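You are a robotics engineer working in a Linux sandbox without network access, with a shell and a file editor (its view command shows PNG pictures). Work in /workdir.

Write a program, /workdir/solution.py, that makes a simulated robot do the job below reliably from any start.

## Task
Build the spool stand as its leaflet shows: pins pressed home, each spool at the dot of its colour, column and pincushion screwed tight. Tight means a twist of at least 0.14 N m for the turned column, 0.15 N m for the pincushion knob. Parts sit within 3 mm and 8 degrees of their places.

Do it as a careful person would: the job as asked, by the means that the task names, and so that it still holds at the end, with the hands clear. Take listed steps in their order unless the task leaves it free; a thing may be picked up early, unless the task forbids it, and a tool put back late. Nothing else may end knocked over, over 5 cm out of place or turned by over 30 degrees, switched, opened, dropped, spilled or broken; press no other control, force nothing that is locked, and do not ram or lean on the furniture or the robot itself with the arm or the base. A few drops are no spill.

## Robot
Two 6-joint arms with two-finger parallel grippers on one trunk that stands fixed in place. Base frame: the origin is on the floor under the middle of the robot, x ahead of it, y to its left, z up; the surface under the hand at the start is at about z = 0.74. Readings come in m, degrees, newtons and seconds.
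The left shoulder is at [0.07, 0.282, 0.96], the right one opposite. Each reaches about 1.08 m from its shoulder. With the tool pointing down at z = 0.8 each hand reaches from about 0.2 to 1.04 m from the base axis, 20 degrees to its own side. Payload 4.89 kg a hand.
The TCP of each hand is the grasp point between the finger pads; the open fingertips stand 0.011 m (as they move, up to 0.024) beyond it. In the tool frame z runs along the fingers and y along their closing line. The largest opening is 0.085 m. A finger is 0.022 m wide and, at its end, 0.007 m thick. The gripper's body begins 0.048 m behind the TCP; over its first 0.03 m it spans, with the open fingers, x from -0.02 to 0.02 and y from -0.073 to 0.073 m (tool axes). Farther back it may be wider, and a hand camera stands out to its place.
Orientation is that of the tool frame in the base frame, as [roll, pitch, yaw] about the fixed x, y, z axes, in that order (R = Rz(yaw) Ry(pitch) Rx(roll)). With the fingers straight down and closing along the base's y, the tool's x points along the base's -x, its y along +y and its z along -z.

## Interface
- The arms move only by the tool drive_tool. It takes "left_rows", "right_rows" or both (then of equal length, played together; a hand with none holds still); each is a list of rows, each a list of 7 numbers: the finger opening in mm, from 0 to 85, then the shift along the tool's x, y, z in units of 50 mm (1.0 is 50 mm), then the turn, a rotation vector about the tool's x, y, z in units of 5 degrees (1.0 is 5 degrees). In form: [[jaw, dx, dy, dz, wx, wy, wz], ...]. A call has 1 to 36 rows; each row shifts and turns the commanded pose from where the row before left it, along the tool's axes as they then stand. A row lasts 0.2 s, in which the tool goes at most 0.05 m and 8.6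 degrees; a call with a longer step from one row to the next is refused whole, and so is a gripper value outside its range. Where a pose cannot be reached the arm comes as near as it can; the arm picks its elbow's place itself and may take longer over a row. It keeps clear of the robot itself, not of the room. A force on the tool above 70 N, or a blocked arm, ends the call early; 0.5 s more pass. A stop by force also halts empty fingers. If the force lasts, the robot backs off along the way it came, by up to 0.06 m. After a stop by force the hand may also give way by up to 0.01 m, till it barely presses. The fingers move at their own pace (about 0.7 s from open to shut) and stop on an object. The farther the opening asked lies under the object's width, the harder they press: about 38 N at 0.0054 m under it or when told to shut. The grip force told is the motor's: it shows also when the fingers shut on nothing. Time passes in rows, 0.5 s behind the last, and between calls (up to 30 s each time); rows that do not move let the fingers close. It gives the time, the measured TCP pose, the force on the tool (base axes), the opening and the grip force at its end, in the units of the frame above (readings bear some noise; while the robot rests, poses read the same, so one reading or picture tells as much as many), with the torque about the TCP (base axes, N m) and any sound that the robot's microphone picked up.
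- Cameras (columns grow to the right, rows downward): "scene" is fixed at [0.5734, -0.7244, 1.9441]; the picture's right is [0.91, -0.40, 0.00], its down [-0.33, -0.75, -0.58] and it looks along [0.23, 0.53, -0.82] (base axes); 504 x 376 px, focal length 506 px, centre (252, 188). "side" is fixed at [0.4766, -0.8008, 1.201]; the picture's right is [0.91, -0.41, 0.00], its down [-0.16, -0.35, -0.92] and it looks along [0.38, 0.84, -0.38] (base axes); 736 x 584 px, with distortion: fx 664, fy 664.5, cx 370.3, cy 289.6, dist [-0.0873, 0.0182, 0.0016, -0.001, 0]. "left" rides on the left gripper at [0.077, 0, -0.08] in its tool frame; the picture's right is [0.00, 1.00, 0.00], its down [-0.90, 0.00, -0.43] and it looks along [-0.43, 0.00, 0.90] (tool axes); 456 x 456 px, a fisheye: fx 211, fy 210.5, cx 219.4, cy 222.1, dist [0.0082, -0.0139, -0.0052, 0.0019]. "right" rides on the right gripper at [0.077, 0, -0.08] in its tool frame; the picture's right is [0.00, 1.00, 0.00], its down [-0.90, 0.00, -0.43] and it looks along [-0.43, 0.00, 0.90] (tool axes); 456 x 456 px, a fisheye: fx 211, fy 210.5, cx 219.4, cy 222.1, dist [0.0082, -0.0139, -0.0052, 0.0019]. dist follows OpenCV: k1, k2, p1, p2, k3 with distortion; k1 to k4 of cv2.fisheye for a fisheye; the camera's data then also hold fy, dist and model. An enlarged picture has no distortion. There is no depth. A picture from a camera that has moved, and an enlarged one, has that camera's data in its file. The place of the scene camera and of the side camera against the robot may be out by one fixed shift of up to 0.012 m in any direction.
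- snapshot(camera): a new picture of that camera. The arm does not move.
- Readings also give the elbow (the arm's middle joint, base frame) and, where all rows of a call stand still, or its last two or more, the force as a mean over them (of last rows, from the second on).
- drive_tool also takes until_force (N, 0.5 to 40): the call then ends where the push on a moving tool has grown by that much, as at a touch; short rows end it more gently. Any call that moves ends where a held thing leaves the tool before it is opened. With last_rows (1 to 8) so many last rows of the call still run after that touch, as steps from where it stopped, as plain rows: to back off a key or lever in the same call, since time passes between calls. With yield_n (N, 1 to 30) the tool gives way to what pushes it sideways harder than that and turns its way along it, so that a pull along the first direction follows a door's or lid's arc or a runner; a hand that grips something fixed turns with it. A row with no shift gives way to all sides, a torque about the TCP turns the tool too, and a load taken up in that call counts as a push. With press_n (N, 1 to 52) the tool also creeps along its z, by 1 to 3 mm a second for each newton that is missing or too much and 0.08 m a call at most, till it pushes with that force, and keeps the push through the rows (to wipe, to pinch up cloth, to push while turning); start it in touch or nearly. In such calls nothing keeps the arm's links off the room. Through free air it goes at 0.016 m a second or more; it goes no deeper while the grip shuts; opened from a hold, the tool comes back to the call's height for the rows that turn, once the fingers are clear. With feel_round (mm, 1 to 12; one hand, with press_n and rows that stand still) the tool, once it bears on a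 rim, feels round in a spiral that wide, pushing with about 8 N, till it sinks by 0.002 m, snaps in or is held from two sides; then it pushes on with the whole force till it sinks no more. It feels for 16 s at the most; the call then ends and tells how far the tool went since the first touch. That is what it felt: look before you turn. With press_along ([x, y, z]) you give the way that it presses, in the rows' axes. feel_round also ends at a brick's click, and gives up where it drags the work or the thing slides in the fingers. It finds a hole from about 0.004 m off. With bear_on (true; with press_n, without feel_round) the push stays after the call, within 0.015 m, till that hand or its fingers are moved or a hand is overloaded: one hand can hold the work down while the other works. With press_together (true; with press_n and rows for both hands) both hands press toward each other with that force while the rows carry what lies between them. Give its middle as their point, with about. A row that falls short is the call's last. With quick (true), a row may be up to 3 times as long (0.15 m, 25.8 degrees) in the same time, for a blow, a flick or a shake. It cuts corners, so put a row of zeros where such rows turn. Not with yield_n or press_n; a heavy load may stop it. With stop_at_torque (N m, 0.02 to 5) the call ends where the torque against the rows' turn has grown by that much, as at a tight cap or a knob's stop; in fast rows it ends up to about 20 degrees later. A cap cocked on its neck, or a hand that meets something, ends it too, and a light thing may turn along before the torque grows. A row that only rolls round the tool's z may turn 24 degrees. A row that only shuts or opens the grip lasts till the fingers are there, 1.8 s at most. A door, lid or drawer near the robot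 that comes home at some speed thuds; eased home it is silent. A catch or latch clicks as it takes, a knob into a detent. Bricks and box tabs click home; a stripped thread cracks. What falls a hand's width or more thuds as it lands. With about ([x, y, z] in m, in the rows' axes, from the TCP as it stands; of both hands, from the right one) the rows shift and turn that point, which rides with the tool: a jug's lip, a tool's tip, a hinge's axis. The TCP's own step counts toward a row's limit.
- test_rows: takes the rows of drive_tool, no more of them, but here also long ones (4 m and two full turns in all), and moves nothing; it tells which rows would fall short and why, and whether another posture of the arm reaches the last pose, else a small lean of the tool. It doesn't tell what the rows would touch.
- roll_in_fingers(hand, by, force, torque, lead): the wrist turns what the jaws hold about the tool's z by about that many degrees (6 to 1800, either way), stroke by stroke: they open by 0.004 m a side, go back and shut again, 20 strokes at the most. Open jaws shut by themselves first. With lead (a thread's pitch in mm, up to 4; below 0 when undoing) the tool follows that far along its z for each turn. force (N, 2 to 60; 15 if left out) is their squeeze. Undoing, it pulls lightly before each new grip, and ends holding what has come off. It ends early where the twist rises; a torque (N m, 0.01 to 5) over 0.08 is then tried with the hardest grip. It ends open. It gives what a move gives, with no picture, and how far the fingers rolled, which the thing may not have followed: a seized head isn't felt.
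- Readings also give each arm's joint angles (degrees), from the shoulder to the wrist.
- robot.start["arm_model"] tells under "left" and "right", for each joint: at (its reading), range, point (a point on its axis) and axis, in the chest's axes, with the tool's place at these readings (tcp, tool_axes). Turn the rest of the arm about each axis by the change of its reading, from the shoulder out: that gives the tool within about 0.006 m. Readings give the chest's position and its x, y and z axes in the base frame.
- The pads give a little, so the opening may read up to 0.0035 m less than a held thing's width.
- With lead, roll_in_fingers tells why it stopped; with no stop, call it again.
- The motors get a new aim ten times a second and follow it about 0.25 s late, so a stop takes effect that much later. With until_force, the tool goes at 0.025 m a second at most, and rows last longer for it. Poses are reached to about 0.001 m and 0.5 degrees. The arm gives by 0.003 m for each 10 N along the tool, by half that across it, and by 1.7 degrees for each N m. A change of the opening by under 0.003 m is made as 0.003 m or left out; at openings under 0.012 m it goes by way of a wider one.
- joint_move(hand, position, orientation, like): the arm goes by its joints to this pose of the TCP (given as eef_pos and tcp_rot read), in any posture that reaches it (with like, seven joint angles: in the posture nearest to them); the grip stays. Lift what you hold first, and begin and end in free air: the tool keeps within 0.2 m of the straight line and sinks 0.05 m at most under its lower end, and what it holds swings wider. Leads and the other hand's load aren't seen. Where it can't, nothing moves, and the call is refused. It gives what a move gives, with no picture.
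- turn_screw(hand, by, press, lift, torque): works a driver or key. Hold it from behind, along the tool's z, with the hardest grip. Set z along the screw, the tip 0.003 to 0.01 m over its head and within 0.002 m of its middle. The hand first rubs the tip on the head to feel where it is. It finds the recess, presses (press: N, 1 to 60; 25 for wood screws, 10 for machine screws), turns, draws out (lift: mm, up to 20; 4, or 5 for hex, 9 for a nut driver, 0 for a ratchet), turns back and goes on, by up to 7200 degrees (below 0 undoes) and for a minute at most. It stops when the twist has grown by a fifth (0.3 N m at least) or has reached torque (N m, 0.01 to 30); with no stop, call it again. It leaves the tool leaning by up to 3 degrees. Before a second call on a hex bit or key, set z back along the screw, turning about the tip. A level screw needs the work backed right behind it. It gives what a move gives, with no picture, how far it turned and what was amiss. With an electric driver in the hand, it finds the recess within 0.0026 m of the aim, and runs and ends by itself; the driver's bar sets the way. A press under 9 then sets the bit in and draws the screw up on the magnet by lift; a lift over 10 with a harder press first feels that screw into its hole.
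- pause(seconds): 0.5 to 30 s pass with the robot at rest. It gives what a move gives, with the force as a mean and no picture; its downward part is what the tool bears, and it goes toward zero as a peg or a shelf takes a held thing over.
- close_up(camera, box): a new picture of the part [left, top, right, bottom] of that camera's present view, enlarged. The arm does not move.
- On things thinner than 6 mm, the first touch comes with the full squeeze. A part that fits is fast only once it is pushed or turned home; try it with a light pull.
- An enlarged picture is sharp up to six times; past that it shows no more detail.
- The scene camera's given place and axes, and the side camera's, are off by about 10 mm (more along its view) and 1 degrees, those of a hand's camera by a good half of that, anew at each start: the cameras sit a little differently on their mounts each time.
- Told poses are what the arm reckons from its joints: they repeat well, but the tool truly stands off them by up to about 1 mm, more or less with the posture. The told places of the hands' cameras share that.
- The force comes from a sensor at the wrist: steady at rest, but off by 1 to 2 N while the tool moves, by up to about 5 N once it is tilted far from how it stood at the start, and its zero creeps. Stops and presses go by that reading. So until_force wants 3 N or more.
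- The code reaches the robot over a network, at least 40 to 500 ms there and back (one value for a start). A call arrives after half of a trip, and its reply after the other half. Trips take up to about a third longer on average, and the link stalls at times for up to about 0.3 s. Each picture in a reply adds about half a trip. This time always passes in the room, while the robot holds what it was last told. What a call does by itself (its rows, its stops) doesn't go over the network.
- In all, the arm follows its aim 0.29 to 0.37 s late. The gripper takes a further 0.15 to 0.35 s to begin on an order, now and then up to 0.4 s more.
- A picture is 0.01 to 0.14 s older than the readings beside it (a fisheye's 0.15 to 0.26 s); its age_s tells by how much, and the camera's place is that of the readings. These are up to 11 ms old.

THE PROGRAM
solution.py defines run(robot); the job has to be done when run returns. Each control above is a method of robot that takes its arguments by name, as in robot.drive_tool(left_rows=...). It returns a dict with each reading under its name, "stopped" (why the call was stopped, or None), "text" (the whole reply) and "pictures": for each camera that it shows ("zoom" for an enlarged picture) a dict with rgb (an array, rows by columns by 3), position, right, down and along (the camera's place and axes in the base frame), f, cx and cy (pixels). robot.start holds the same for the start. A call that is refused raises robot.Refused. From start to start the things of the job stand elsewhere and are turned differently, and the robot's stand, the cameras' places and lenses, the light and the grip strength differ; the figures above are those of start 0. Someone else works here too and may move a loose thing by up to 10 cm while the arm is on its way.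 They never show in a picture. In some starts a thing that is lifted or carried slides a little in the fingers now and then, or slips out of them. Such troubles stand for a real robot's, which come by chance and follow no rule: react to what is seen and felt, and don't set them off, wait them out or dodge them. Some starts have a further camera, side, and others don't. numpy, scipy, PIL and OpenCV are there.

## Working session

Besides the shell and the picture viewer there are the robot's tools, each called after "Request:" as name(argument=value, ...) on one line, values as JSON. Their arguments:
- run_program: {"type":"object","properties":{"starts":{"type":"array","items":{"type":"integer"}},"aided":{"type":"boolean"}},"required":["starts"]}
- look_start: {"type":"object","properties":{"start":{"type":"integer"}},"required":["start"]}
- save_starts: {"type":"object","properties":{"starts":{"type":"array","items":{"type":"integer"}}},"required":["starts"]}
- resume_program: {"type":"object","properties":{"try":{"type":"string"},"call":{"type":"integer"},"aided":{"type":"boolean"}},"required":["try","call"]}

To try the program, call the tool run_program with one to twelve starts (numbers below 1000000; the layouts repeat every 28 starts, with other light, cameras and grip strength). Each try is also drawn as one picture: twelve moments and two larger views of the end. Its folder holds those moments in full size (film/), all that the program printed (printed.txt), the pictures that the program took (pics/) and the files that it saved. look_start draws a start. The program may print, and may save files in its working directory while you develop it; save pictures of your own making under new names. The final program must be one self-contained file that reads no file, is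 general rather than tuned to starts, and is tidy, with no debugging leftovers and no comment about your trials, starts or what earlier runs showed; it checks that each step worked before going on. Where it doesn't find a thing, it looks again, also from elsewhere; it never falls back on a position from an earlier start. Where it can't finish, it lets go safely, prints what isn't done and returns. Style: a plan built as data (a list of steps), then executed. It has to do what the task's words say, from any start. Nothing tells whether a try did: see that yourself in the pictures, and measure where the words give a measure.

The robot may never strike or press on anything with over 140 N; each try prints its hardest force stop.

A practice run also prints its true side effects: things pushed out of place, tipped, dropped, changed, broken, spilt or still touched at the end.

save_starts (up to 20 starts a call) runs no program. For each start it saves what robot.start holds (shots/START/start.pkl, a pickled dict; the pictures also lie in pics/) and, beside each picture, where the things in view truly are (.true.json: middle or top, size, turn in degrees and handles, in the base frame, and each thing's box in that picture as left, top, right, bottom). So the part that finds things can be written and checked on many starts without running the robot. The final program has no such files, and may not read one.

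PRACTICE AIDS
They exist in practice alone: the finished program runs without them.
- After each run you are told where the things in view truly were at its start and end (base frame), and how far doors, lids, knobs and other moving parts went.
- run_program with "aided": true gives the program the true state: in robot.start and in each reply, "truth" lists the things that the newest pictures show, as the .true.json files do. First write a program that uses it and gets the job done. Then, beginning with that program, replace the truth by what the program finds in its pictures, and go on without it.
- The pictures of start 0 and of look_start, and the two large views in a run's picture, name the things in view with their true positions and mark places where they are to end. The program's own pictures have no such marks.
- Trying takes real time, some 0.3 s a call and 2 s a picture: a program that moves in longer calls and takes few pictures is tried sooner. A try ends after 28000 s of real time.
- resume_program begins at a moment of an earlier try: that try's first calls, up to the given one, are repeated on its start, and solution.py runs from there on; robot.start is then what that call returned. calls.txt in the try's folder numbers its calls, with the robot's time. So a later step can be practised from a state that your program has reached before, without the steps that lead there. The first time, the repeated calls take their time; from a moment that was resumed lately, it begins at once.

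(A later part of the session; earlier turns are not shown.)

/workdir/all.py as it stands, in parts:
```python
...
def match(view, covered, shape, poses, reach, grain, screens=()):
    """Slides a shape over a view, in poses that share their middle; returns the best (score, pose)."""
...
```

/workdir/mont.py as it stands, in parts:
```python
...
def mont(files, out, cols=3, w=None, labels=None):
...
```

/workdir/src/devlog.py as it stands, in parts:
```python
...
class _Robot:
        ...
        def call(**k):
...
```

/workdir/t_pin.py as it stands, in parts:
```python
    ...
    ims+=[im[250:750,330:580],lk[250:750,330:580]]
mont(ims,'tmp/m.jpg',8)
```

```bash
cd /workdir && W=170 ./lg 011_start203 170 215 | grep -v recognise; echo; W=170 ./lg 011_start206 425 445 | grep -v recognise
```

```text
[170 374s] fit base share 0.77 moved [ 0.1 0.1 -0. ] turned [ 0. 0. -0.] at [712.3 0.9 751.5] truth-est [ 0.7 -0.9 0. ]
[171 374s] fit pin 1 share 0.85 moved [ 0.7 -0.3 -0.1] turned [0.1 0.3 0. ] at [758.5 -28.2 784.3] truth-est [ 2.5 230.2 -3.3]
[171 374s] STEP pin 2
[171 374s] take pin 2 left slant -15 for press [753.8 35.3 749.5]
[173 379s] fit rack share 0.99 moved [ 0.3 0.1 -0.1] turned [0. 0. 0.] at [746.5 239.3 753. ] 
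[174 379s] settle pin 2 score 0.58 moved [ 0.7 -2.3 -0. ] at [762.5 200.1 780.9] truth-est [-1.5 1.9 0.1]
[175 381s] l n3 [761.9 201.2 871.1] roll -64.2 F [ 1.8 0. -0.4] Tz -0.06 gap 24.0 
[176 382s] l n3 [761.8 201.2 871.2] roll -64.2 F [ 2.1 0.1 -0.3] Tz -0.07 gap 24.0 
[177 386s] l n14 {until_force: 5} [761.6 201. 812.1] roll -64.2 F [ 1. 0.5 -0.2] Tz -0.03 gap 24.0 
[178 387s] l n1 [761.6 201.1 812.1] roll -64.2 F [ 1.2 0.5 -0.3] Tz -0.03 gap 6.0 
[179 387s] fit pin 2 in hand share 0.47 moved [0. 0. 0.] turned [0. 0. 0.] at [762.1 199.9 780.9] truth-est [-1.1 2.1 0.1]
[179 387s] free: 0.59 [ 1. 0.4 -8.9]
[179 387s] fit pin 2 in hand share 0.69 moved [3.6 0.5 7.7] turned [ 0.7 22.8 -1.6] at [762. 201.5 772.5] truth-est [-1. 0.5 8.5]
[182 393s] fit pin 2 in hand share 0.59 moved [-0.7 -0.1 0.3] turned [ 0.2 -2.1 -0.8] at [753.9 35.1 834.4] truth-est [1.1 4.9 7.6]
[182 393s] free: 0.53 [-1.8 0.1 2.3]
[183 393s] fit base share 0.75 moved [ 1.1 -0.1 0.4] turned [ 0. 0. -0.] at [713.4 0.7 751.9] truth-est [-0.4 -0.7 -0.4]
[184 395s] l n3 [758.3 49.6 856.2] roll -107.1 F [2.7 1. 0.3] Tz -0.17 gap 6.0 
[185 396s] l n3 [758.4 49.6 856.3] roll -107.1 F [2.7 1. 0.1] Tz -0.17 gap 6.0 
[186 399s] l n15 {until_force: 4} [758.4 50. 827. ] roll -107.2 F [2.4 1.3 0.3] Tz -0.18 gap 6.0 STOP13 force
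[186 399s] left 5.3
[187 401s] l n8 {press_n: 16.1} [760.2 52.3 822.7] roll -107.4 F [ 2.7 6.5 13.5] Tz -0.24 gap 6.0 
[188 404s] l n8 {press_n: 21.1} [760.7 53.1 808.7] roll -107.4 F [ 4.1 7.3 12.7] Tz -0.15 gap 6.0 
[188 404s] left -13.0
[188 404s] TROUBLE the pin 2 does not go home
[188 404s] release pin 2 at [754.9 35.1 749.9]
[189 405s] l n3 [759.3 50.7 808.6] roll -107.2 F [3.5 3.4 4.6] Tz -0.19 gap 6.0 
[190 406s] l n3 [759.2 49.8 808.7] roll -107.1 F [2.4 1.7 0.7] Tz -0.13 gap 6.0 
[191 408s] l n1 [759.2 49.8 808.7] roll -107.1 F [2.3 1.5 0.7] Tz -0.14 gap 24.0 
[192 410s] PREPARE
[194 416s] l n1 [ 482.9 261.4 1178.6] roll 3.8 F [ 1. -0.5 0.4] Tz 0.03 gap 85.2 
[208 422s] fit base share 0.71 moved [ 1. -1.3 0.1] turned [ 0. 0. -0.2] at [714.4 -0.6 751.9] truth-est [-2.4 0.6 -0.4]
[208 422s] fit base share 0.73 moved [-0.4 -0.8 -0. ] turned [ 0. 0. -0.2] at [713.9 -1.4 751.9] truth-est [-1.9 1.4 -0.4]
[208 422s] STEP pin 2
[208 422s] take pin 2 left slant -15 for press [755.6 32.7 749.9]
[211 437s] fit base share 0.75 moved [-1. 1.9 0.2] turned [0. 0. 0.2] at [712.9 0.5 752. ] truth-est [-0.9 -0.5 -0.5]
[212 437s] settle pin 2 score 0.25 moved [2.6 3.8 0.1] at [757.1 38.5 785.1] truth-est [ 8.9 21.5 -18.1]
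[212 437s] TROUBLE the pin 2 is not where it was
[212 437s] PREPARE
[214 444s] l n1 [ 483.4 260.1 1180.9] roll 4.3 F [ 0.6 0.6 -0.5] Tz -0.03 gap 85.2 

[425 777s] fit base share 0.69 moved [0.3 0.2 0.1] turned [ 0. 0. -0.1] at [750. -11.9 751.1] truth-est [-1. 0.9 0.4]
[426 777s] fit pin 3 share 0.84 moved [ 0.2 -0.2 0.1] turned [0.3 0.3 0. ] at [705.5 17.9 784.2] truth-est [-1.5 1.1 0.8]
[426 777s] STEP pin 4
[426 777s] take pin 4 left slant -15 for press [707.7 -45.2 749.1]
[428 783s] fit rack share 1.00 moved [ 0.1 0. -0.1] turned [0. 0. 0.] at [759.4 250.3 752.1] 
[429 783s] settle pin 4 score 0.59 moved [ 0.2 -1.2 -0.1] at [748.9 287.6 780. ] truth-est [0.1 2.4 1. ]
[430 785s] l n3 [749.1 290.2 881.1] roll -79.9 F [-0.2 0.1 0.2] Tz 0.01 gap 23.9 
[431 789s] l n17 {until_force: 5} [749.5 288.1 810. ] roll -79.5 F [-0.8 0.6 1.2] Tz 0.02 gap 23.9 
[432 791s] l n1 [749.5 288.1 810. ] roll -79.5 F [-0.3 0.3 1. ] Tz 0.01 gap 5.9 
[433 791s] fit pin 4 in hand share 0.39 moved [0. 0. 0.] turned [0. 0. 0.] at [749.6 287.8 780. ] truth-est [-0.6 2.2 1. ]
[433 791s] free: 0.00 [0. 0. 0.]
[433 791s] fit pin 4 in hand share 0.69 moved [-3. -0.7 0.3] turned [ 2.8 -17.3 -1.5] at [749.7 284.8 780.5] truth-est [-0.7 5.2 0.5]
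[436 798s] fit pin 4 in hand share 0.46 moved [0. 0. 0.] turned [0. 0. 0.] at [708.4 -45.8 832.8] truth-est [-5.4 -0.2 2.2]
[436 798s] free: 0.48 [-2. -0.2 4.4]
[436 798s] fit pin 4 in hand share 0.72 moved [-2.4 -0.5 7.1] turned [-3.2 6.8 -0.6] at [710.6 -45.7 825.6] truth-est [-7.6 -0.3 9.4]
[437 798s] fit base share 0.78 moved [-0.4 -0. -0. ] turned [ 0. 0. -0.] at [749.7 -12. 751. ] truth-est [-0.7 1. 0.5]
[438 800s] l n3 [706.8 -44.6 854.3] roll 33.1 F [-0.8 0.6 0.5] Tz 0.0 gap 5.9 
[439 801s] l n3 [706.9 -44.6 854.2] roll 33.1 F [-0.6 0.6 0.3] Tz 0.0 gap 5.9 
[440 804s] l n15 {until_force: 4} [706.7 -44.4 826.8] roll 33.1 F [-0.7 0.9 2.2] Tz -0.01 gap 5.9 STOP12 force
[440 804s] left 6.3
[441 807s] l n8 {press_n: 16.3} [707.5 -44.6 826.6] roll 33.1 F [-1.7 2.7 15.9] Tz -0.03 gap 5.9 
[442 809s] l n8 {press_n: 21.3} [708.8 -44.1 826.1] roll 33.0 F [ 0.7 1.5 20.8] Tz -0.02 gap 5.9 
[442 809s] left 5.6
[442 809s] TROUBLE the pin 4 does not go home
[442 809s] release pin 4 at [707.3 -45.3 754.6]
[443 810s] l n3 [708.3 -44.2 826.3] roll 33.1 F [0.9 1.4 6.1] Tz -0.01 gap 5.9 
[444 812s] l n3 [707.3 -44.5 826.3] roll 33.1 F [-0.9 0.6 0.4] Tz -0.02 gap 5.9 
[445 813s] l n1 [707.4 -44.6 826.3] roll 33.2 F [-0.8 0.7 0.6] Tz -0.01 gap 23.9 
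```

```bash
cd /workdir && cat > mk.py <<'E'
import sys, glob, cv2
from mont import mont
# mk.py cols size run:call[:name] ...
cols,size=int(sys.argv[1]),int(sys.argv[2]); ims=[]
for a in sys.argv[3:]:
    run,calls=a.split(':')[:2]; name=(a.split(':')+[''])[2]
    d=glob.glob(f'runs/*{run}')[-1] if not run.isdigit() else sorted(glob.glob(f'runs/*_start{run}'))[-1]
    for c in calls.split(','):
        for f in sorted(glob.glob(f'{d}/v{int(c):04d}_*{name}*.jpg'))[-1:]:
            im=cv2.imread(f); k=size/max(im.shape[:2]); im=cv2.resize(im,None,fx=k,fy=k,interpolation=cv2.INTER_AREA)
            cv2.putText(im,f'{run} {f.split("/")[-1][1:-4]}',(4,16),0,.5,(255,255,255),1); ims.append(im)
mont(ims,'tmp/m.jpg',cols)
E
cat mont.py; python mk.py 3 640 203:174,179,182 206:429,433,436
```

```text
import sys, cv2, numpy as np
def mont(files, out, cols=3, w=None, labels=None):
    ims=[cv2.imread(f) if isinstance(f,str) else f for f in files]
    ims=[i if i is not None else np.zeros((50,50,3),np.uint8) for i in ims]
    if w: ims=[cv2.resize(i,(w,int(i.shape[0]*w/i.shape[1])),interpolation=cv2.INTER_AREA if i.shape[1]>w else cv2.INTER_CUBIC) for i in ims]
    H=max(i.shape[0] for i in ims); W=max(i.shape[1] for i in ims)
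    rows=(len(ims)+cols-1)//cols
    M=np.zeros((rows*H,cols*W,3),np.uint8)
    for k,i in enumerate(ims):
        r,c=divmod(k,cols); M[r*H:r*H+i.shape[0],c*W:c*W+i.shape[1]]=i
        if labels: cv2.putText(M,str(labels[k]),(c*W+4,r*H+16),cv2.FONT_HERSHEY_SIMPLEX,0.55,(0,255,255),1,cv2.LINE_AA)
    cv2.imwrite(out,M)
if __name__=='__main__':
    out=sys.argv[1]; cols=int(sys.argv[2]); w=int(sys.argv[3]) or None
    fs=sys.argv[4:]
    mont(fs,out,cols,w,[f.split('/')[-1][:-4] for f in fs])
```

View /workdir/tmp/m.jpg

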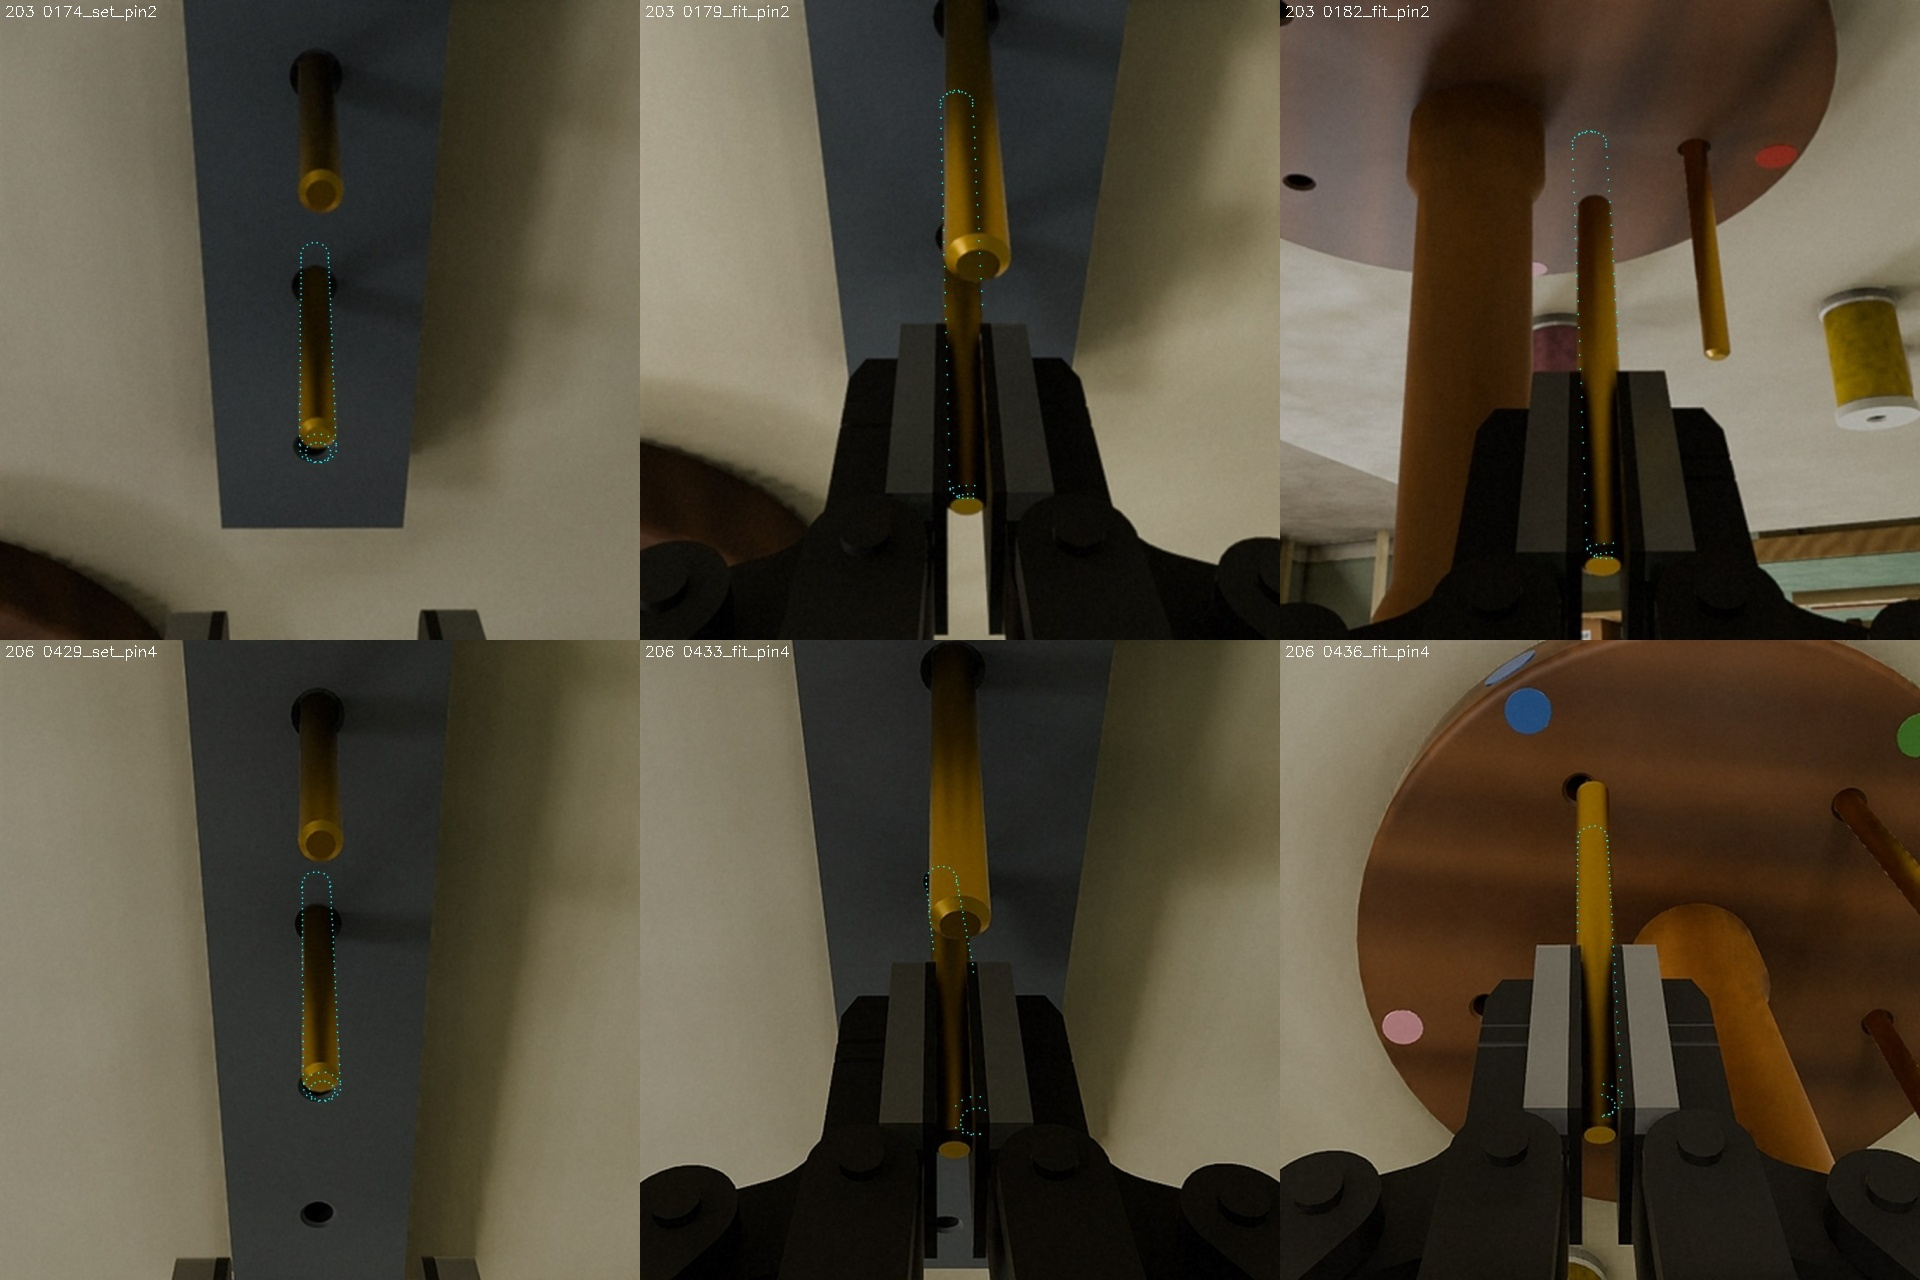

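```bash
cd /workdir && for s in 200 202 203 204 205 206 207 208 209 210 211; do echo == $s; python - <<E
import re
out=[]
for l in open('runs/011_start$s/log.txt'):
    m=re.match(r'\[(\d+) .*fit (.*?) in hand share (\S+) moved \[(.*?)\] turned \[(.*?)\].*?(truth-est \[(.*?)\])?\s*$',l)
    if m:
        import numpy as np
        mv=np.array(m[4].split(),float); tn=np.array(m[5].split(),float); te=np.array(m[7].split(),float) if m[7] else np.zeros(3)
        if float(m[3])<0.62 or np.abs(mv).max()>1.5 or np.abs(tn).max()>2 or (np.abs(te).max()>2.6 and np.abs(te).max()<30): print('  ',m[1],m[2],m[3],mv,tn,te)
E
done 2>&1 | cut -c1-120
```

```text
== 200
   368 knob 0.77 [-1.6  0.1 -0. ] [ 0.2 -0.1 -0. ] [0.5 0.1 0.5]
== 202
   91 column 0.40 [0. 0. 0.] [0. 0. 0.] [-35.7  -4.7   0.5]
   91 column 0.43 [0. 0. 0.] [0. 0. 0.] [-35.7  -4.7   0.5]
   95 column 0.47 [0. 0. 0.] [0. 0. 0.] [35.5 -2.1  0.6]
   95 column 0.48 [0. 0. 0.] [0. 0. 0.] [35.5 -2.1  0.6]
   106 column 0.58 [0.2 0.1 0. ] [0.  0.  0.2] [35.4 -1.8  0.4]
   109 column 0.58 [-0.1 -0.   0. ] [-0.   0.1 -0. ] [  0.4   0.6 -36.2]
== 203
   84 column 0.60 [-0.4 -0.2  0. ] [ 0.  -0.3  0.1] [-1.2 -0.5 -1.4]
   179 pin 2 0.47 [0. 0. 0.] [0. 0. 0.] [-1.1  2.1  0.1]
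   179 pin 2 0.69 [3.6 0.5 7.7] [ 0.7 22.8 -1.6] [-1.   0.5  8.5]
   182 pin 2 0.59 [-0.7 -0.1  0.3] [ 0.2 -2.1 -0.8] [1.1 4.9 7.6]
== 204
   140 pin 1 0.00 [0. 0. 0.] [0. 0. 0.] [-6.7 39.8  0.7]
   140 pin 1 0.00 [0. 0. 0.] [0. 0. 0.] [-6.7 39.8  0.7]
   181 pin 3 0.00 [0. 0. 0.] [0. 0. 0.] [0.2 1.  0.3]
   181 pin 3 0.00 [0. 0. 0.] [0. 0. 0.] [0.2 1.  0.3]
   237 pin 5 0.52 [ 0.8  0.  -0.1] [ 0.2  1.4 -0.2] [ 0.1  0.3 -2.3]
   342 blue spool 0.53 [-0.5 -0.   0.1] [ 0.1 -0.9 -0.1] [ 2.5  0.7 -1.7]
   352 blue spool 0.83 [ 2.1  0.1 -0.2] [-0.2  1.4  0.3] [ 0.7 -0.8  0.4]
   416 knob 0.61 [1.4 0.1 0.1] [ 0.1 -1.9  0. ] [ 1.3  0.2 -2.7]
   425 knob 0.60 [0.3 0.2 0. ] [-0.4 -0.1  0. ] [ 0.9  0.4 -3.7]
   434 knob 0.55 [ 0.1 -0.2  0.1] [ 0.2 -2.1 -0.1] [ 0.9  0.7 -3.6]
== 205
   74 column 0.47 [0. 0. 0.] [0. 0. 0.] [-27.  -24.4   0.7]
   74 column 0.49 [0. 0. 0.] [0. 0. 0.] [-27.  -24.4   0.7]
   77 column 0.42 [0. 0. 0.] [0. 0. 0.] [ 35.2 -10.9   1.1]
   77 column 0.45 [0. 0. 0.] [0. 0. 0.] [ 35.2 -10.9   1.1]
   88 column 0.48 [0. 0. 0.] [0. 0. 0.] [ 34.1 -10.9   0.6]
   88 column 0.52 [ 0.2 -0.2 -0.6] [ 0.1 -0.   0.4] [ 34.7 -10.8   0.4]
   91 column 0.57 [-0.1  0.3  0. ] [-0.1 -0.  -0.5] [  0.2   0.5 -36.4]
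   485 knob 0.59 [1.6 0.1 0. ] [ 0.  -1.3 -0. ] [ 1.2  0.7 -3.4]
   495 knob 0.59 [0.2 0.1 0.1] [-0.3 -1.7 -0. ] [ 0.9  0.  -3. ]
   505 knob 0.57 [ 0.8 -0.2  0.1] [-0.2 -1.4 -0.1] [ 1.4  0.6 -3.5]
== 206
   112 column 0.55 [-0.1  0.3 -0. ] [-0.5  0.  -0. ] [-0.4  0.1  0.3]
   115 column 0.52 [ 0.1 -0.2  0. ] [-0.1  0.1  0. ] [-0.9 -0.1  0.1]
   240 pin 1 0.00 [0. 0. 0.] [0. 0. 0.] [-10.1  38.7   0.5]
   240 pin 1 0.00 [0. 0. 0.] [0. 0. 0.] [-10.1  38.7   0.5]
   287 pin 1 0.96 [ 1.6 -1.2  0. ] [-0.8  0.1  0.1] [-8.7 38.3  0.1]
   344 pin 1 0.95 [ 1.6 -1.2 -0. ] [-0.6  0.7 -0.1] [-8.6 37.9  0.5]
   369 pin 2 0.00 [0. 0. 0.] [0. 0. 0.] [-1.  -0.2  0.7]
   369 pin 2 0.00 [0. 0. 0.] [0. 0. 0.] [-1.  -0.2  0.7]
   372 pin 2 0.52 [ 0.1 -1.1  0.1] [ 1.  -1.  -1.3] [0.6 0.  0.5]
   381 pin 2 0.52 [ 0.3  0.8 -0.1] [ 1.2  0.9 -1.3] [ 0.5 -0.1  0.2]
   390 pin 2 0.56 [-0.2  0.1  0. ] [-0.2 -0.4  0.2] [-0.4  0.1 -0.1]
   411 pin 3 0.00 [0. 0. 0.] [0. 0. 0.] [0.  1.  0.9]
   411 pin 3 0.00 [0. 0. 0.] [0. 0. 0.] [0.  1.  0.9]
   433 pin 4 0.39 [0. 0. 0.] [0. 0. 0.] [-0.6  2.2  1. ]
   433 pin 4 0.69 [-3.  -0.7  0.3] [  2.8 -17.3  -1.5] [-0.7  5.2  0.5]
   436 pin 4 0.46 [0. 0. 0.] [0. 0. 0.] [-5.4 -0.2  2.2]
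   436 pin 4 0.72 [-2.4 -0.5  7.1] [-3.2  6.8 -0.6] [-7.6 -0.3  9.4]
== 207
   93 column 0.58 [-0.4 -0.   0. ] [-0.  -0.2 -0.2] [31.4 12.8 -0.6]
   105 column 0.57 [ 0.4 -0.2  0. ] [-0.   0.4 -0. ] [34.3 12.8  0.3]
   113 column 0.34 [0. 0. 0.] [0. 0. 0.] [0.6 0.1 0.1]
   113 column 0.35 [0. 0. 0.] [0. 0. 0.] [0.6 0.1 0.1]
   125 column 0.38 [0. 0. 0.] [0. 0. 0.] [-6.1  5.2 -0.1]
   125 column 0.40 [0. 0. 0.] [0. 0. 0.] [-6.1  5.2 -0.1]
   128 column 0.39 [0. 0. 0.] [0. 0. 0.] [-7.9  2.6 -0.2]
   128 column 0.37 [0. 0. 0.] [0. 0. 0.] [-7.9  2.6 -0.2]
   180 column 0.45 [0. 0. 0.] [0. 0. 0.] [-6.4  5.  -0.1]
   180 column 0.35 [0. 0. 0.] [0. 0. 0.] [-6.4  5.  -0.1]
   242 column 0.56 [ 0.3  0.  -0. ] [0.  0.2 0.2] [-0.6  0.3  0.5]
   340 pin 2 0.65 [ 1.2 -2.8 -0.1] [ 3.5  0.9 -4.1] [-1.8  1.4  0. ]
   343 pin 2 0.38 [0. 0. 0.] [0. 0. 0.] [ 2.6 -0.9  0.1]
   343 pin 2 0.64 [-6.4  0.2  2.4] [ -3.3 -13.2   2.2] [4.3 5.7 0.7]
   353 pin 2 0.58 [0.1 0.2 0. ] [-0.7 -0.7  0.1] [ 4.3  5.7 -0.4]
   363 pin 2 0.66 [-0.8 -0.  -0. ] [ 0.2  0.4 -0.1] [ 4.5  5.7 -1. ]
   372 pin 2 0.36 [0. 0. 0.] [0. 0. 0.] [ 4.9  7.2 -1.5]
   372 pin 2 0.42 [0. 0. 0.] [0. 0. 0.] [ 4.9  7.2 -1.5]
   424 pin 2 0.35 [0. 0. 0.] [0. 0. 0.] [-6.7 -5.4 -1.9]
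   424 pin 2 0.61 [-4.5  1.5 11.3] [ 0.3 15.9 -0.8] [ -8.5 -10.2   9.2]
   433 pin 2 0.57 [0.5 0.6 0.2] [-1.   2.   0.8] [ -8.5 -11.2   5.5]
   443 pin 2 0.63 [ 0.1 -0.   0. ] [ 0.   0.5 -0. ] [ -8.5 -11.8   5.1]
   452 pin 2 0.58 [-0.5  0.1  0.2] [ 0.2  2.5 -0.7] [-10.4 -12.6   6.3]
   512 pin 2 0.49 [0. 0. 0.] [0. 0. 0.] [-18.9  -1.7   6.6]
   512 pin 2 0.61 [-1.1 -0.8  1.2] [ 0.7 17.2 -0.4] [-20.4  -1.    7.3]
== 208
   176 pin 1 0.00 [0. 0. 0.] [0. 0. 0.] [-23.   32.4   0.2]
   176 pin 1 0.00 [0. 0. 0.] [0. 0. 0.] [-23.   32.4   0.2]
   359 pink spool 0.44 [0. 0. 0.] [0. 0. 0.] [-2.5 -1.1 -3.5]
   359 pink spool 0.50 [0. 0. 0.] [0. 0. 0.] [-2.5 -1.1 -3.5]
   411 pink spool 0.44 [0. 0. 0.] [0. 0. 0.] [-2.2 -0.7 -3.6]
   411 pink spool 0.88 [3.1 0.  3.5] [ 0.   3.9 -0.1] [-0.2 -0.2  0.5]
   425 pink spool 0.35 [0. 0. 0.] [0. 0. 0.] [-1.6 -0.8 -3.2]
   425 pink spool 0.86 [2.9 0.1 2.5] [-0.2  3.2  0.3] [ 0.3  0.1 -0.1]
   461 knob 0.83 [-1.9 -0.1 -0. ] [-0.4 -0.2 -0. ] [-0.2  0.2  0.5]
   473 knob 0.59 [ 1.5  0.5 -0. ] [ 0.7 -0.4 -0.1] [ 1.2 -1.  -3.5]
   482 knob 0.64 [0.4 0.3 0. ] [0.4 0.3 0. ] [ 0.8 -0.8 -3.5]
   491 knob 0.68 [-0.2 -0.3  0. ] [-0.3 -1.  -0. ] [ 1.5 -1.  -2.9]
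   519 knob 0.63 [0.4 0.3 0. ] [0.6 0.5 0. ] [ 0.4 -0.8 -3.4]
   530 knob 0.81 [-2.7 -0.1 -0. ] [-0.3 -0.1 -0. ] [-0.8 -0.1  0.5]
   588 knob 0.25 [0. 0. 0.] [0. 0. 0.] [-3.4 -0.5 -1.3]
   588 knob 0.80 [  7.6  -0.4 -13.3] [ -2.8 -17.3  -1.9] [  3.9   1.8 -14.6]
== 209
   81 knob 0.51 [-0.9  0.5  0. ] [-1.  -2.9 -0.1] [ 2.4 -0.1  0.3]
   84 knob 0.90 [-2.1 -0.3  0. ] [1.1 2.7 0.2] [-0.3 -0.6  0. ]
   191 pin 1 0.59 [ 0.8  0.  -0.1] [-0.   1.1  0.1] [-44.3 212.2 -52.2]
   437 knob 0.58 [1.6 0.1 0. ] [-0.6 -1.5 -0.1] [ 1.5 -0.1 -3.2]
   447 knob 0.58 [ 0.4 -0.   0.1] [-0.  -1.7 -0. ] [ 1.1 -0.3 -3.8]
   456 knob 0.65 [ 0.1 -0.1  0. ] [ 0.1 -1.   0. ] [ 1.6  0.1 -3. ]
   485 knob 0.61 [ 0.2 -0.   0.1] [ 0.6 -1.7  0.2] [ 1.4 -0.5 -2.7]
   510 knob 0.57 [1.7 0.  0. ] [ 0.1 -1.6  0. ] [ 1.4  0.1 -3.5]
   519 knob 0.66 [0.4 0.1 0.1] [ 0.2 -1.8  0. ] [ 1.9 -0.9 -3.3]
   529 knob 0.60 [ 0.3 -0.   0.1] [-0.4 -1.8 -0.1] [ 1.9 -0.2 -3.7]
== 210
   149 pin 1 0.72 [-1.  -0.7  0.3] [-1.  -3.6  1.1] [-1.4 39.2  0.3]
   161 pin 1 0.57 [-0.6  0.   0. ] [ 0.1 -0.8 -0.1] [ 12.8 161.1 -51.8]
   179 pin 1 0.64 [-0.4 -0.1  0.1] [ 0.1 -2.4 -0. ] [ 15.1 160.4 -51.8]
   207 pin 1 0.68 [ 0.5  0.3 -0.2] [-0.5  4.   0.3] [  0.9  35.8 -54.6]
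   216 pin 1 0.69 [ 1.6 -0.1 -0.2] [ 0.2  3.5 -0.2] [  0.5  39.7 -54.7]
   241 pin 1 0.70 [-1.3 -1.   0.2] [-0.9 -3.   1. ] [-2.1 35.3  0.4]
   244 pin 1 0.58 [ 0.3 -0.1 -0. ] [-0.1  0.3  0.1] [ 11.3 157.  -52.1]
   253 pin 1 0.57 [-0.1  0.   0. ] [ 0.  0. -0.] [ 10.6 160.9 -52.1]
   263 pin 1 0.56 [-0.3  0.   0. ] [-0.  -0.1 -0. ] [ 10.5 161.5 -52.1]
   273 pin 1 0.65 [ 1.4 -0.  -0.3] [ 0.   3.9 -0.1] [ 15.6 160.3 -51.6]
== 211
   392 knob 0.52 [0.3 0.9 0.3] [ -1.9 -10.8  -0.6] [-1.7  4.1  1. ]
   395 knob 0.61 [-0.5 -0.4  0.1] [-1.5 -5.4 -1.5] [ 4.2 -1.7 -0.1]
   416 knob 0.73 [-0.4 -0.5  0.2] [  0.  -12.1   0.6] [ 3.1 -2.  -0. ]
   421 knob 0.69 [ 0.   0.1 -0.1] [-0.3 -1.3 -0.7] [ 3.7 -2.3  4.9]
```

```bash
cd /workdir && W=160 ./lg 011_start200 362 450 | grep -v -E "recognise|free:" | cut -c1-160 | awk 'NR<=42 || NR>88'
```

```text
[363 863s] settle knob score 0.65 moved [-0.6 -1.3 -0.3] at [609.4 148.7 758.4] truth-est [0.6 1.3 0.6]
[364 865s] r n3 [609.6 148.7 827.1] roll 2.6 F [ 0. 0.7 -0.1] Tz 0.0 gap 62.4 
[365 867s] r n3 [609.6 148.7 827.1] roll 2.6 F [-0.2 0.6 -0.1] Tz -0.01 gap 62.4 
[366 870s] r n14 {until_force: 5} [609.6 148.9 767.6] roll 2.1 F [-0.3 0.4 -0.3] Tz 0.0 gap 62.4 
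[367 873s] r n1 [609.5 149. 767.8] roll 2.1 F [-0.3 0.4 -0.2] Tz 0.0 gap 47.6 
[368 873s] fit knob in hand share 0.77 moved [-1.6 0.1 -0. ] turned [ 0.2 -0.1 -0. ] at [610.5 149.9 758.5] truth-est [0.5 0.1 0.5]
[371 879s] fit knob in hand share 0.89 moved [ 0. 0. -0.] turned [-0.1 0. -0. ] at [679.5 -36.6 969.8] truth-est [-0.5 -0.4 0.2]
[372 879s] fit base share 0.80 moved [ 0.5 -0.1 0.1] turned [ 0. 0. -0.1] at [680.1 -36. 752.3] truth-est [-0.1 0. -0.8]
[373 882s] r n3 [678.5 -37. 963.4] roll 1.2 F [-0.1 0.5 -0.8] Tz 0.0 gap 47.6 
[374 884s] r n3 [678.5 -37. 963.4] roll 1.1 F [-0.3 0.4 -1. ] Tz -0.01 gap 47.6 
[375 887s] r n13 {until_force: 4} [678.9 -36.3 940.2] roll 1.3 F [-0.3 0.4 -0.2] Tz 0.0 gap 47.6 STOP11 force
[375 887s] left 6.1
[376 889s] r n9 {press_n: 6.0} [679. -36.2 940.2] roll 1.2 F [-1.5 -0.1 5.6] Tz 0.03 gap 47.6 
[376 889s] left 6.1
[377 892s] r n8 {press_n: 9.0} [679. -36.2 940.2] roll 1.2 F [-2. -0.7 9.6] Tz 0.02 gap 47.6 
[378 897s] r n21 {press_n: 9.0, stop_at_torque: 0.08} [681. -34.8 939.6] roll 153.5 F [-1.1 -0.3 8.2] Tz 0.02 gap 47.6 
[379 899s] r n3 [681. -34.9 939.6] roll 153.5 F [-0.2 0.4 0.1] Tz 0.0 gap 47.6 
[379 899s] left 5.5
[380 900s] r n1 [680.8 -34.8 938.7] roll 153.5 F [-0.5 0.3 -0.2] Tz 0.0 gap 62.4 
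[381 900s] fit base share 0.81 moved [-0.3 0.3 -0. ] turned [0. 0. 0.1] at [679.8 -35.7 752.2] truth-est [ 0.2 -0.3 -0.7]
[383 907s] r n3 [680.1 -36. 938.9] roll -159.8 F [-0.4 0.6 -0.2] Tz -0.01 gap 62.4 
[384 909s] r n1 [680.1 -35.9 939. ] roll -159.8 F [-0.3 0.7 2.4] Tz -0.02 gap 47.6 
[385 918s] r n36 {press_n: 9.8, stop_at_torque: 0.08} [680.2 -35.8 938.1] roll 111.8 F [-2. -0.2 10. ] Tz 0.02 gap 47.6 
[386 920s] r n5 {press_n: 9.8, stop_at_torque: 0.08} [680.2 -35.7 937.9] roll 152.1 F [-2. -0.4 10.1] Tz 0.02 gap 47.6 
[387 922s] r n3 [680.1 -35.7 938. ] roll 152.1 F [-0.5 0.3 2.4] Tz 0.01 gap 47.6 
[388 924s] r n3 [680.1 -35.7 938. ] roll 152.1 F [-0.1 0.5 -0.1] Tz 0.02 gap 47.6 
[388 924s] left 4.5
[389 925s] r n1 [680.1 -35.7 938. ] roll 152.1 F [ 0.3 0.7 -0.3] Tz 0.0 gap 62.4 
[390 925s] fit base share 0.77 moved [ 0.2 -0.2 -0. ] turned [0. 0. 0.] at [680. -35.9 752.2] truth-est [ 0. -0.1 -0.7]
[392 932s] r n3 [680.1 -35.7 937.9] roll -160.1 F [-0.1 0.6 -0.4] Tz -0.01 gap 62.4 
[393 934s] r n1 [680.1 -35.7 938.1] roll -160.1 F [-0.4 0.3 -0.5] Tz 0.0 gap 47.9 
[394 943s] r n36 {press_n: 9.6, stop_at_torque: 0.08} [680.2 -35.6 937.1] roll 111.8 F [-0.5 -0.1 8.5] Tz 0.01 gap 47.9 
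[395 945s] r n6 {press_n: 9.6, stop_at_torque: 0.08} [680.2 -35.6 937. ] roll 159.8 F [-1.2 -0.6 9.3] Tz 0.02 gap 47.9 
[396 946s] r n3 [680.2 -35.6 937. ] roll 159.8 F [-0.3 0.3 2.1] Tz 0.01 gap 47.9 
[397 948s] r n3 [680.2 -35.6 937. ] roll 159.9 F [-0.1 0.4 -0.3] Tz 0.0 gap 47.9 
[397 948s] left 3.4
[398 950s] r n1 [680.2 -35.6 937. ] roll 159.9 F [-0.2 0.4 -0.6] Tz -0.01 gap 62.4 
[399 950s] fit base share 0.73 moved [-0.1 0.2 -0.1] turned [0. 0. 0.1] at [679.9 -35.8 752.1] truth-est [ 0.1 -0.2 -0.6]
[401 956s] r n3 [679.5 -35.7 936.3] roll -160.1 F [-0.3 0.3 -0.5] Tz -0.01 gap 62.4 
[402 959s] r n1 [679.5 -35.6 936.5] roll -160.2 F [-0.2 0.6 -0.5] Tz 0.01 gap 47.6 
[403 967s] r n36 {press_n: 9.5, stop_at_torque: 0.08} [680.2 -36.2 935.5] roll 111.9 F [-0.9 -2.4 9.4] Tz 0.01 gap 47.6 
[404 969s] r n6 {press_n: 9.5, stop_at_torque: 0.08} [679.8 -36.1 935.3] roll 159.9 F [-1.6 -0.4 8.9] Tz 0.02 gap 47.6 
[447 1083s] PREPARE
[450 1092s] l n1 [ 482.8 259.6 1180.5] roll 4.3 F [ 1. -0.1 0.2] Tz 0.02 gap 85.1 
```

```bash
cd /workdir && W=160 ./lg 011_start200 424 447 | grep -v -E "recognise|free:" | cut -c1-150; W=160 ./lg 011_start200 481 498 | grep -v -E "recognise|free:" | cut -c1-150; python mk.py 4 480 200:371,372,447,498 204:435 211:392,396,428
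```

```text
[424 1022s] r n1 [680.1 -35.8 933.4] roll 151.9 F [ 0.1 0.4 -0.5] Tz -0.01 gap 61.9 
[425 1022s] fit base share 0.90 moved [ 0.1 0. -0. ] turned [0. 0. 0.] at [680.3 -35.7 752.1] truth-est [ 0.7 0.7 -0.6]
[427 1029s] r n3 [681.2 -35.4 933.2] roll -159.9 F [ 0.2 0.7 -0.6] Tz -0.01 gap 61.9 
[428 1032s] r n1 [681.2 -35.3 933.4] roll -159.8 F [ 0.1 0.7 -0.6] Tz -0.01 gap 47.6 
[429 1043s] r n36 {press_n: 9.4, stop_at_torque: 0.08} [680.7 -34.6 932.6] roll 111.9 F [-1. -0.5 9.8] Tz 0.02 gap 47.6 
[430 1044s] r n5 {press_n: 9.4, stop_at_torque: 0.08} [681.3 -34.8 932.3] roll 152.1 F [-1.5 -0.9 9.7] Tz 0.01 gap 47.6 
[431 1046s] r n3 [681.2 -34.9 932.3] roll 152.1 F [-0.3 0.3 0. ] Tz 0.01 gap 47.6 
[431 1046s] left -1.1
[432 1048s] r n1 [680.3 -34.9 932.2] roll 152.1 F [ 0. 0.4 -0.7] Tz -0.01 gap 62.4 
[433 1048s] fit base share 0.90 moved [0. 0.3 0. ] turned [ 0. 0. -0.] at [680.3 -35.4 752.1] truth-est [ 0.7 0.4 -0.6]
[435 1055s] r n3 [679.8 -35.8 931.7] roll -159.9 F [ 0.1 0.5 -0.4] Tz 0.01 gap 62.4 
[436 1057s] r n1 [679.8 -35.5 932. ] roll -159.8 F [ 0.1 1.1 -0.2] Tz 0.01 gap 47.6 
[437 1062s] r n36 {press_n: 9.6, stop_at_torque: 0.08} [681. -34.6 931.4] roll -38.4 F [-0.2 0.5 0.1] Tz -0.09 gap 47.6 STOP19 torque
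[438 1065s] r n8 {press_n: 7.6} [681.1 -34.6 931.4] roll -34.7 F [-1.1 -0.3 7.7] Tz 0.08 gap 47.6 
[439 1067s] r n8 {press_n: 7.6} [681.2 -34.7 931.4] roll -30.9 F [-1.4 -0.6 7.9] Tz 0.14 gap 47.6 
[440 1070s] r n8 {press_n: 7.6} [681.3 -34.6 931.4] roll -27.1 F [-1.4 -0.7 7.9] Tz 0.18 gap 47.6 
[441 1073s] r n8 {press_n: 7.6} [681.3 -34.7 931.4] roll -22.9 F [-1.1 -0.8 7.8] Tz 0.16 gap 47.6 
[442 1075s] r n8 {press_n: 7.6} [681.4 -34.7 931.3] roll -19.1 F [-1.5 -0.5 8. ] Tz 0.22 gap 47.6 
[443 1078s] r n8 {press_n: 7.6} [681.4 -34.7 931.3] roll -15.3 F [-1.8 -0.9 7.9] Tz 0.28 gap 47.6 
[443 1078s] left -1.8
[443 1078s] release knob at [680.3 -35.4 905.9]
[444 1079s] r n3 [681.4 -34.8 931.3] roll -15.2 F [-0.6 -0.2 -0.2] Tz 0.2 gap 47.6 
[445 1081s] r n1 [681.4 -34.8 931.3] roll -14.6 F [-0.5 0.3 -0.4] Tz 0.0 gap 62.4 
[447 1083s] fit base share 0.00 moved [0. 0. 0.] turned [0. 0. 0.] at [680.3 -35.4 752.1] truth-est [ 0.7 0.4 -0.6]
[447 1083s] fit base share 0.00 moved [0. 0. 0.] turned [0. 0. 0.] at [680.3 -35.4 752.1] truth-est [ 0.7 0.4 -0.6]
[447 1083s] TROUBLE the base is not where it was
[447 1083s] PREPARE
[481 1124s] STEP knob
[481 1124s] take knob right slant 0 for screw [680.1 -35.7 905.9]
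[483 1131s] fit base share 0.87 moved [0.4 0.5 0.1] turned [0. 0. 0.1] at [680.5 -35.1 752.2] truth-est [ 0.5 0.1 -0.7]
[484 1131s] settle knob score 0.68 moved [ 0.1 0.3 -0.8] at [680.6 -34.8 923.9] truth-est [ 0.4 -0.2 0.1]
[485 1134s] r n3 [ 680.6 -35.9 1002.9] roll 2.2 F [-0.1 0.3 -0.4] Tz 0.01 gap 62.4 
[486 1138s] r n17 {until_force: 5} [681.1 -36. 932.6] roll 2.2 F [ 0. 0.7 -0.5] Tz 0.0 gap 62.4 
[487 1141s] r n1 [680.9 -35.7 932.9] roll 2.2 F [-0.1 3.3 -0.5] Tz 0.01 gap 47.6 
[488 1141s] fit knob in hand share 0.86 moved [-0.2 0.2 0. ] turned [-0.1 -0.1 -0. ] at [681.1 -35.5 923.9] truth-est [-0.1 -0.5 0.1]
[489 1144s] r n8 {press_n: 9.6} [680.9 -35.8 932.8] roll 2.1 F [-1.8 2.5 9.5] Tz 0.03 gap 47.6 
[490 1146s] r n21 {press_n: 9.6, stop_at_torque: 0.08} [680.9 -35.7 932.8] roll 2.8 F [-0.1 1.6 0. ] Tz -0.24 gap 47.6 STOP4 torque
[491 1148s] r n8 {press_n: 7.6} [680.9 -35.5 932.8] roll 5.7 F [-1.4 0.2 7.9] Tz 0.31 gap 47.6 
[491 1148s] left -0.9
[491 1148s] release knob at [680.5 -35.1 906. ]
[492 1150s] r n3 [680.9 -35.5 932.8] roll 5.9 F [-0.2 0.5 0.1] Tz 0.23 gap 47.6 
[493 1152s] r n1 [680.9 -35.5 932.8] roll 6.4 F [ 0.2 0.8 -0.3] Tz 0.01 gap 62.4 
[495 1154s] fit base share 0.89 moved [ 0.3 -0.6 0.1] turned [0. 0. 0.] at [680.8 -35.8 752.3] truth-est [ 0.2 0.8 -0.8]
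[496 1154s] fit knob share 0.93 moved [ 0.3 0.4 -0.7] turned [-0.3 1.4 -0. ] at [681.1 -35.4 924. ] truth-est [-0.1 0.4 -0. ]
[496 1154s] STEP bobbin 1
[496 1154s] take bobbin 1 right slant 15 for rest [723.9 -33.2 887.2]
[498 1162s] settle bobbin 1 score 0.00 moved [ 0.4 0.3 -0. ] at [851. 2.5 745.7] truth-est [-0. 0.5 0.3]
[498 1162s] TROUBLE the bobbin 1 is not where it was
[498 1162s] PREPARE
```

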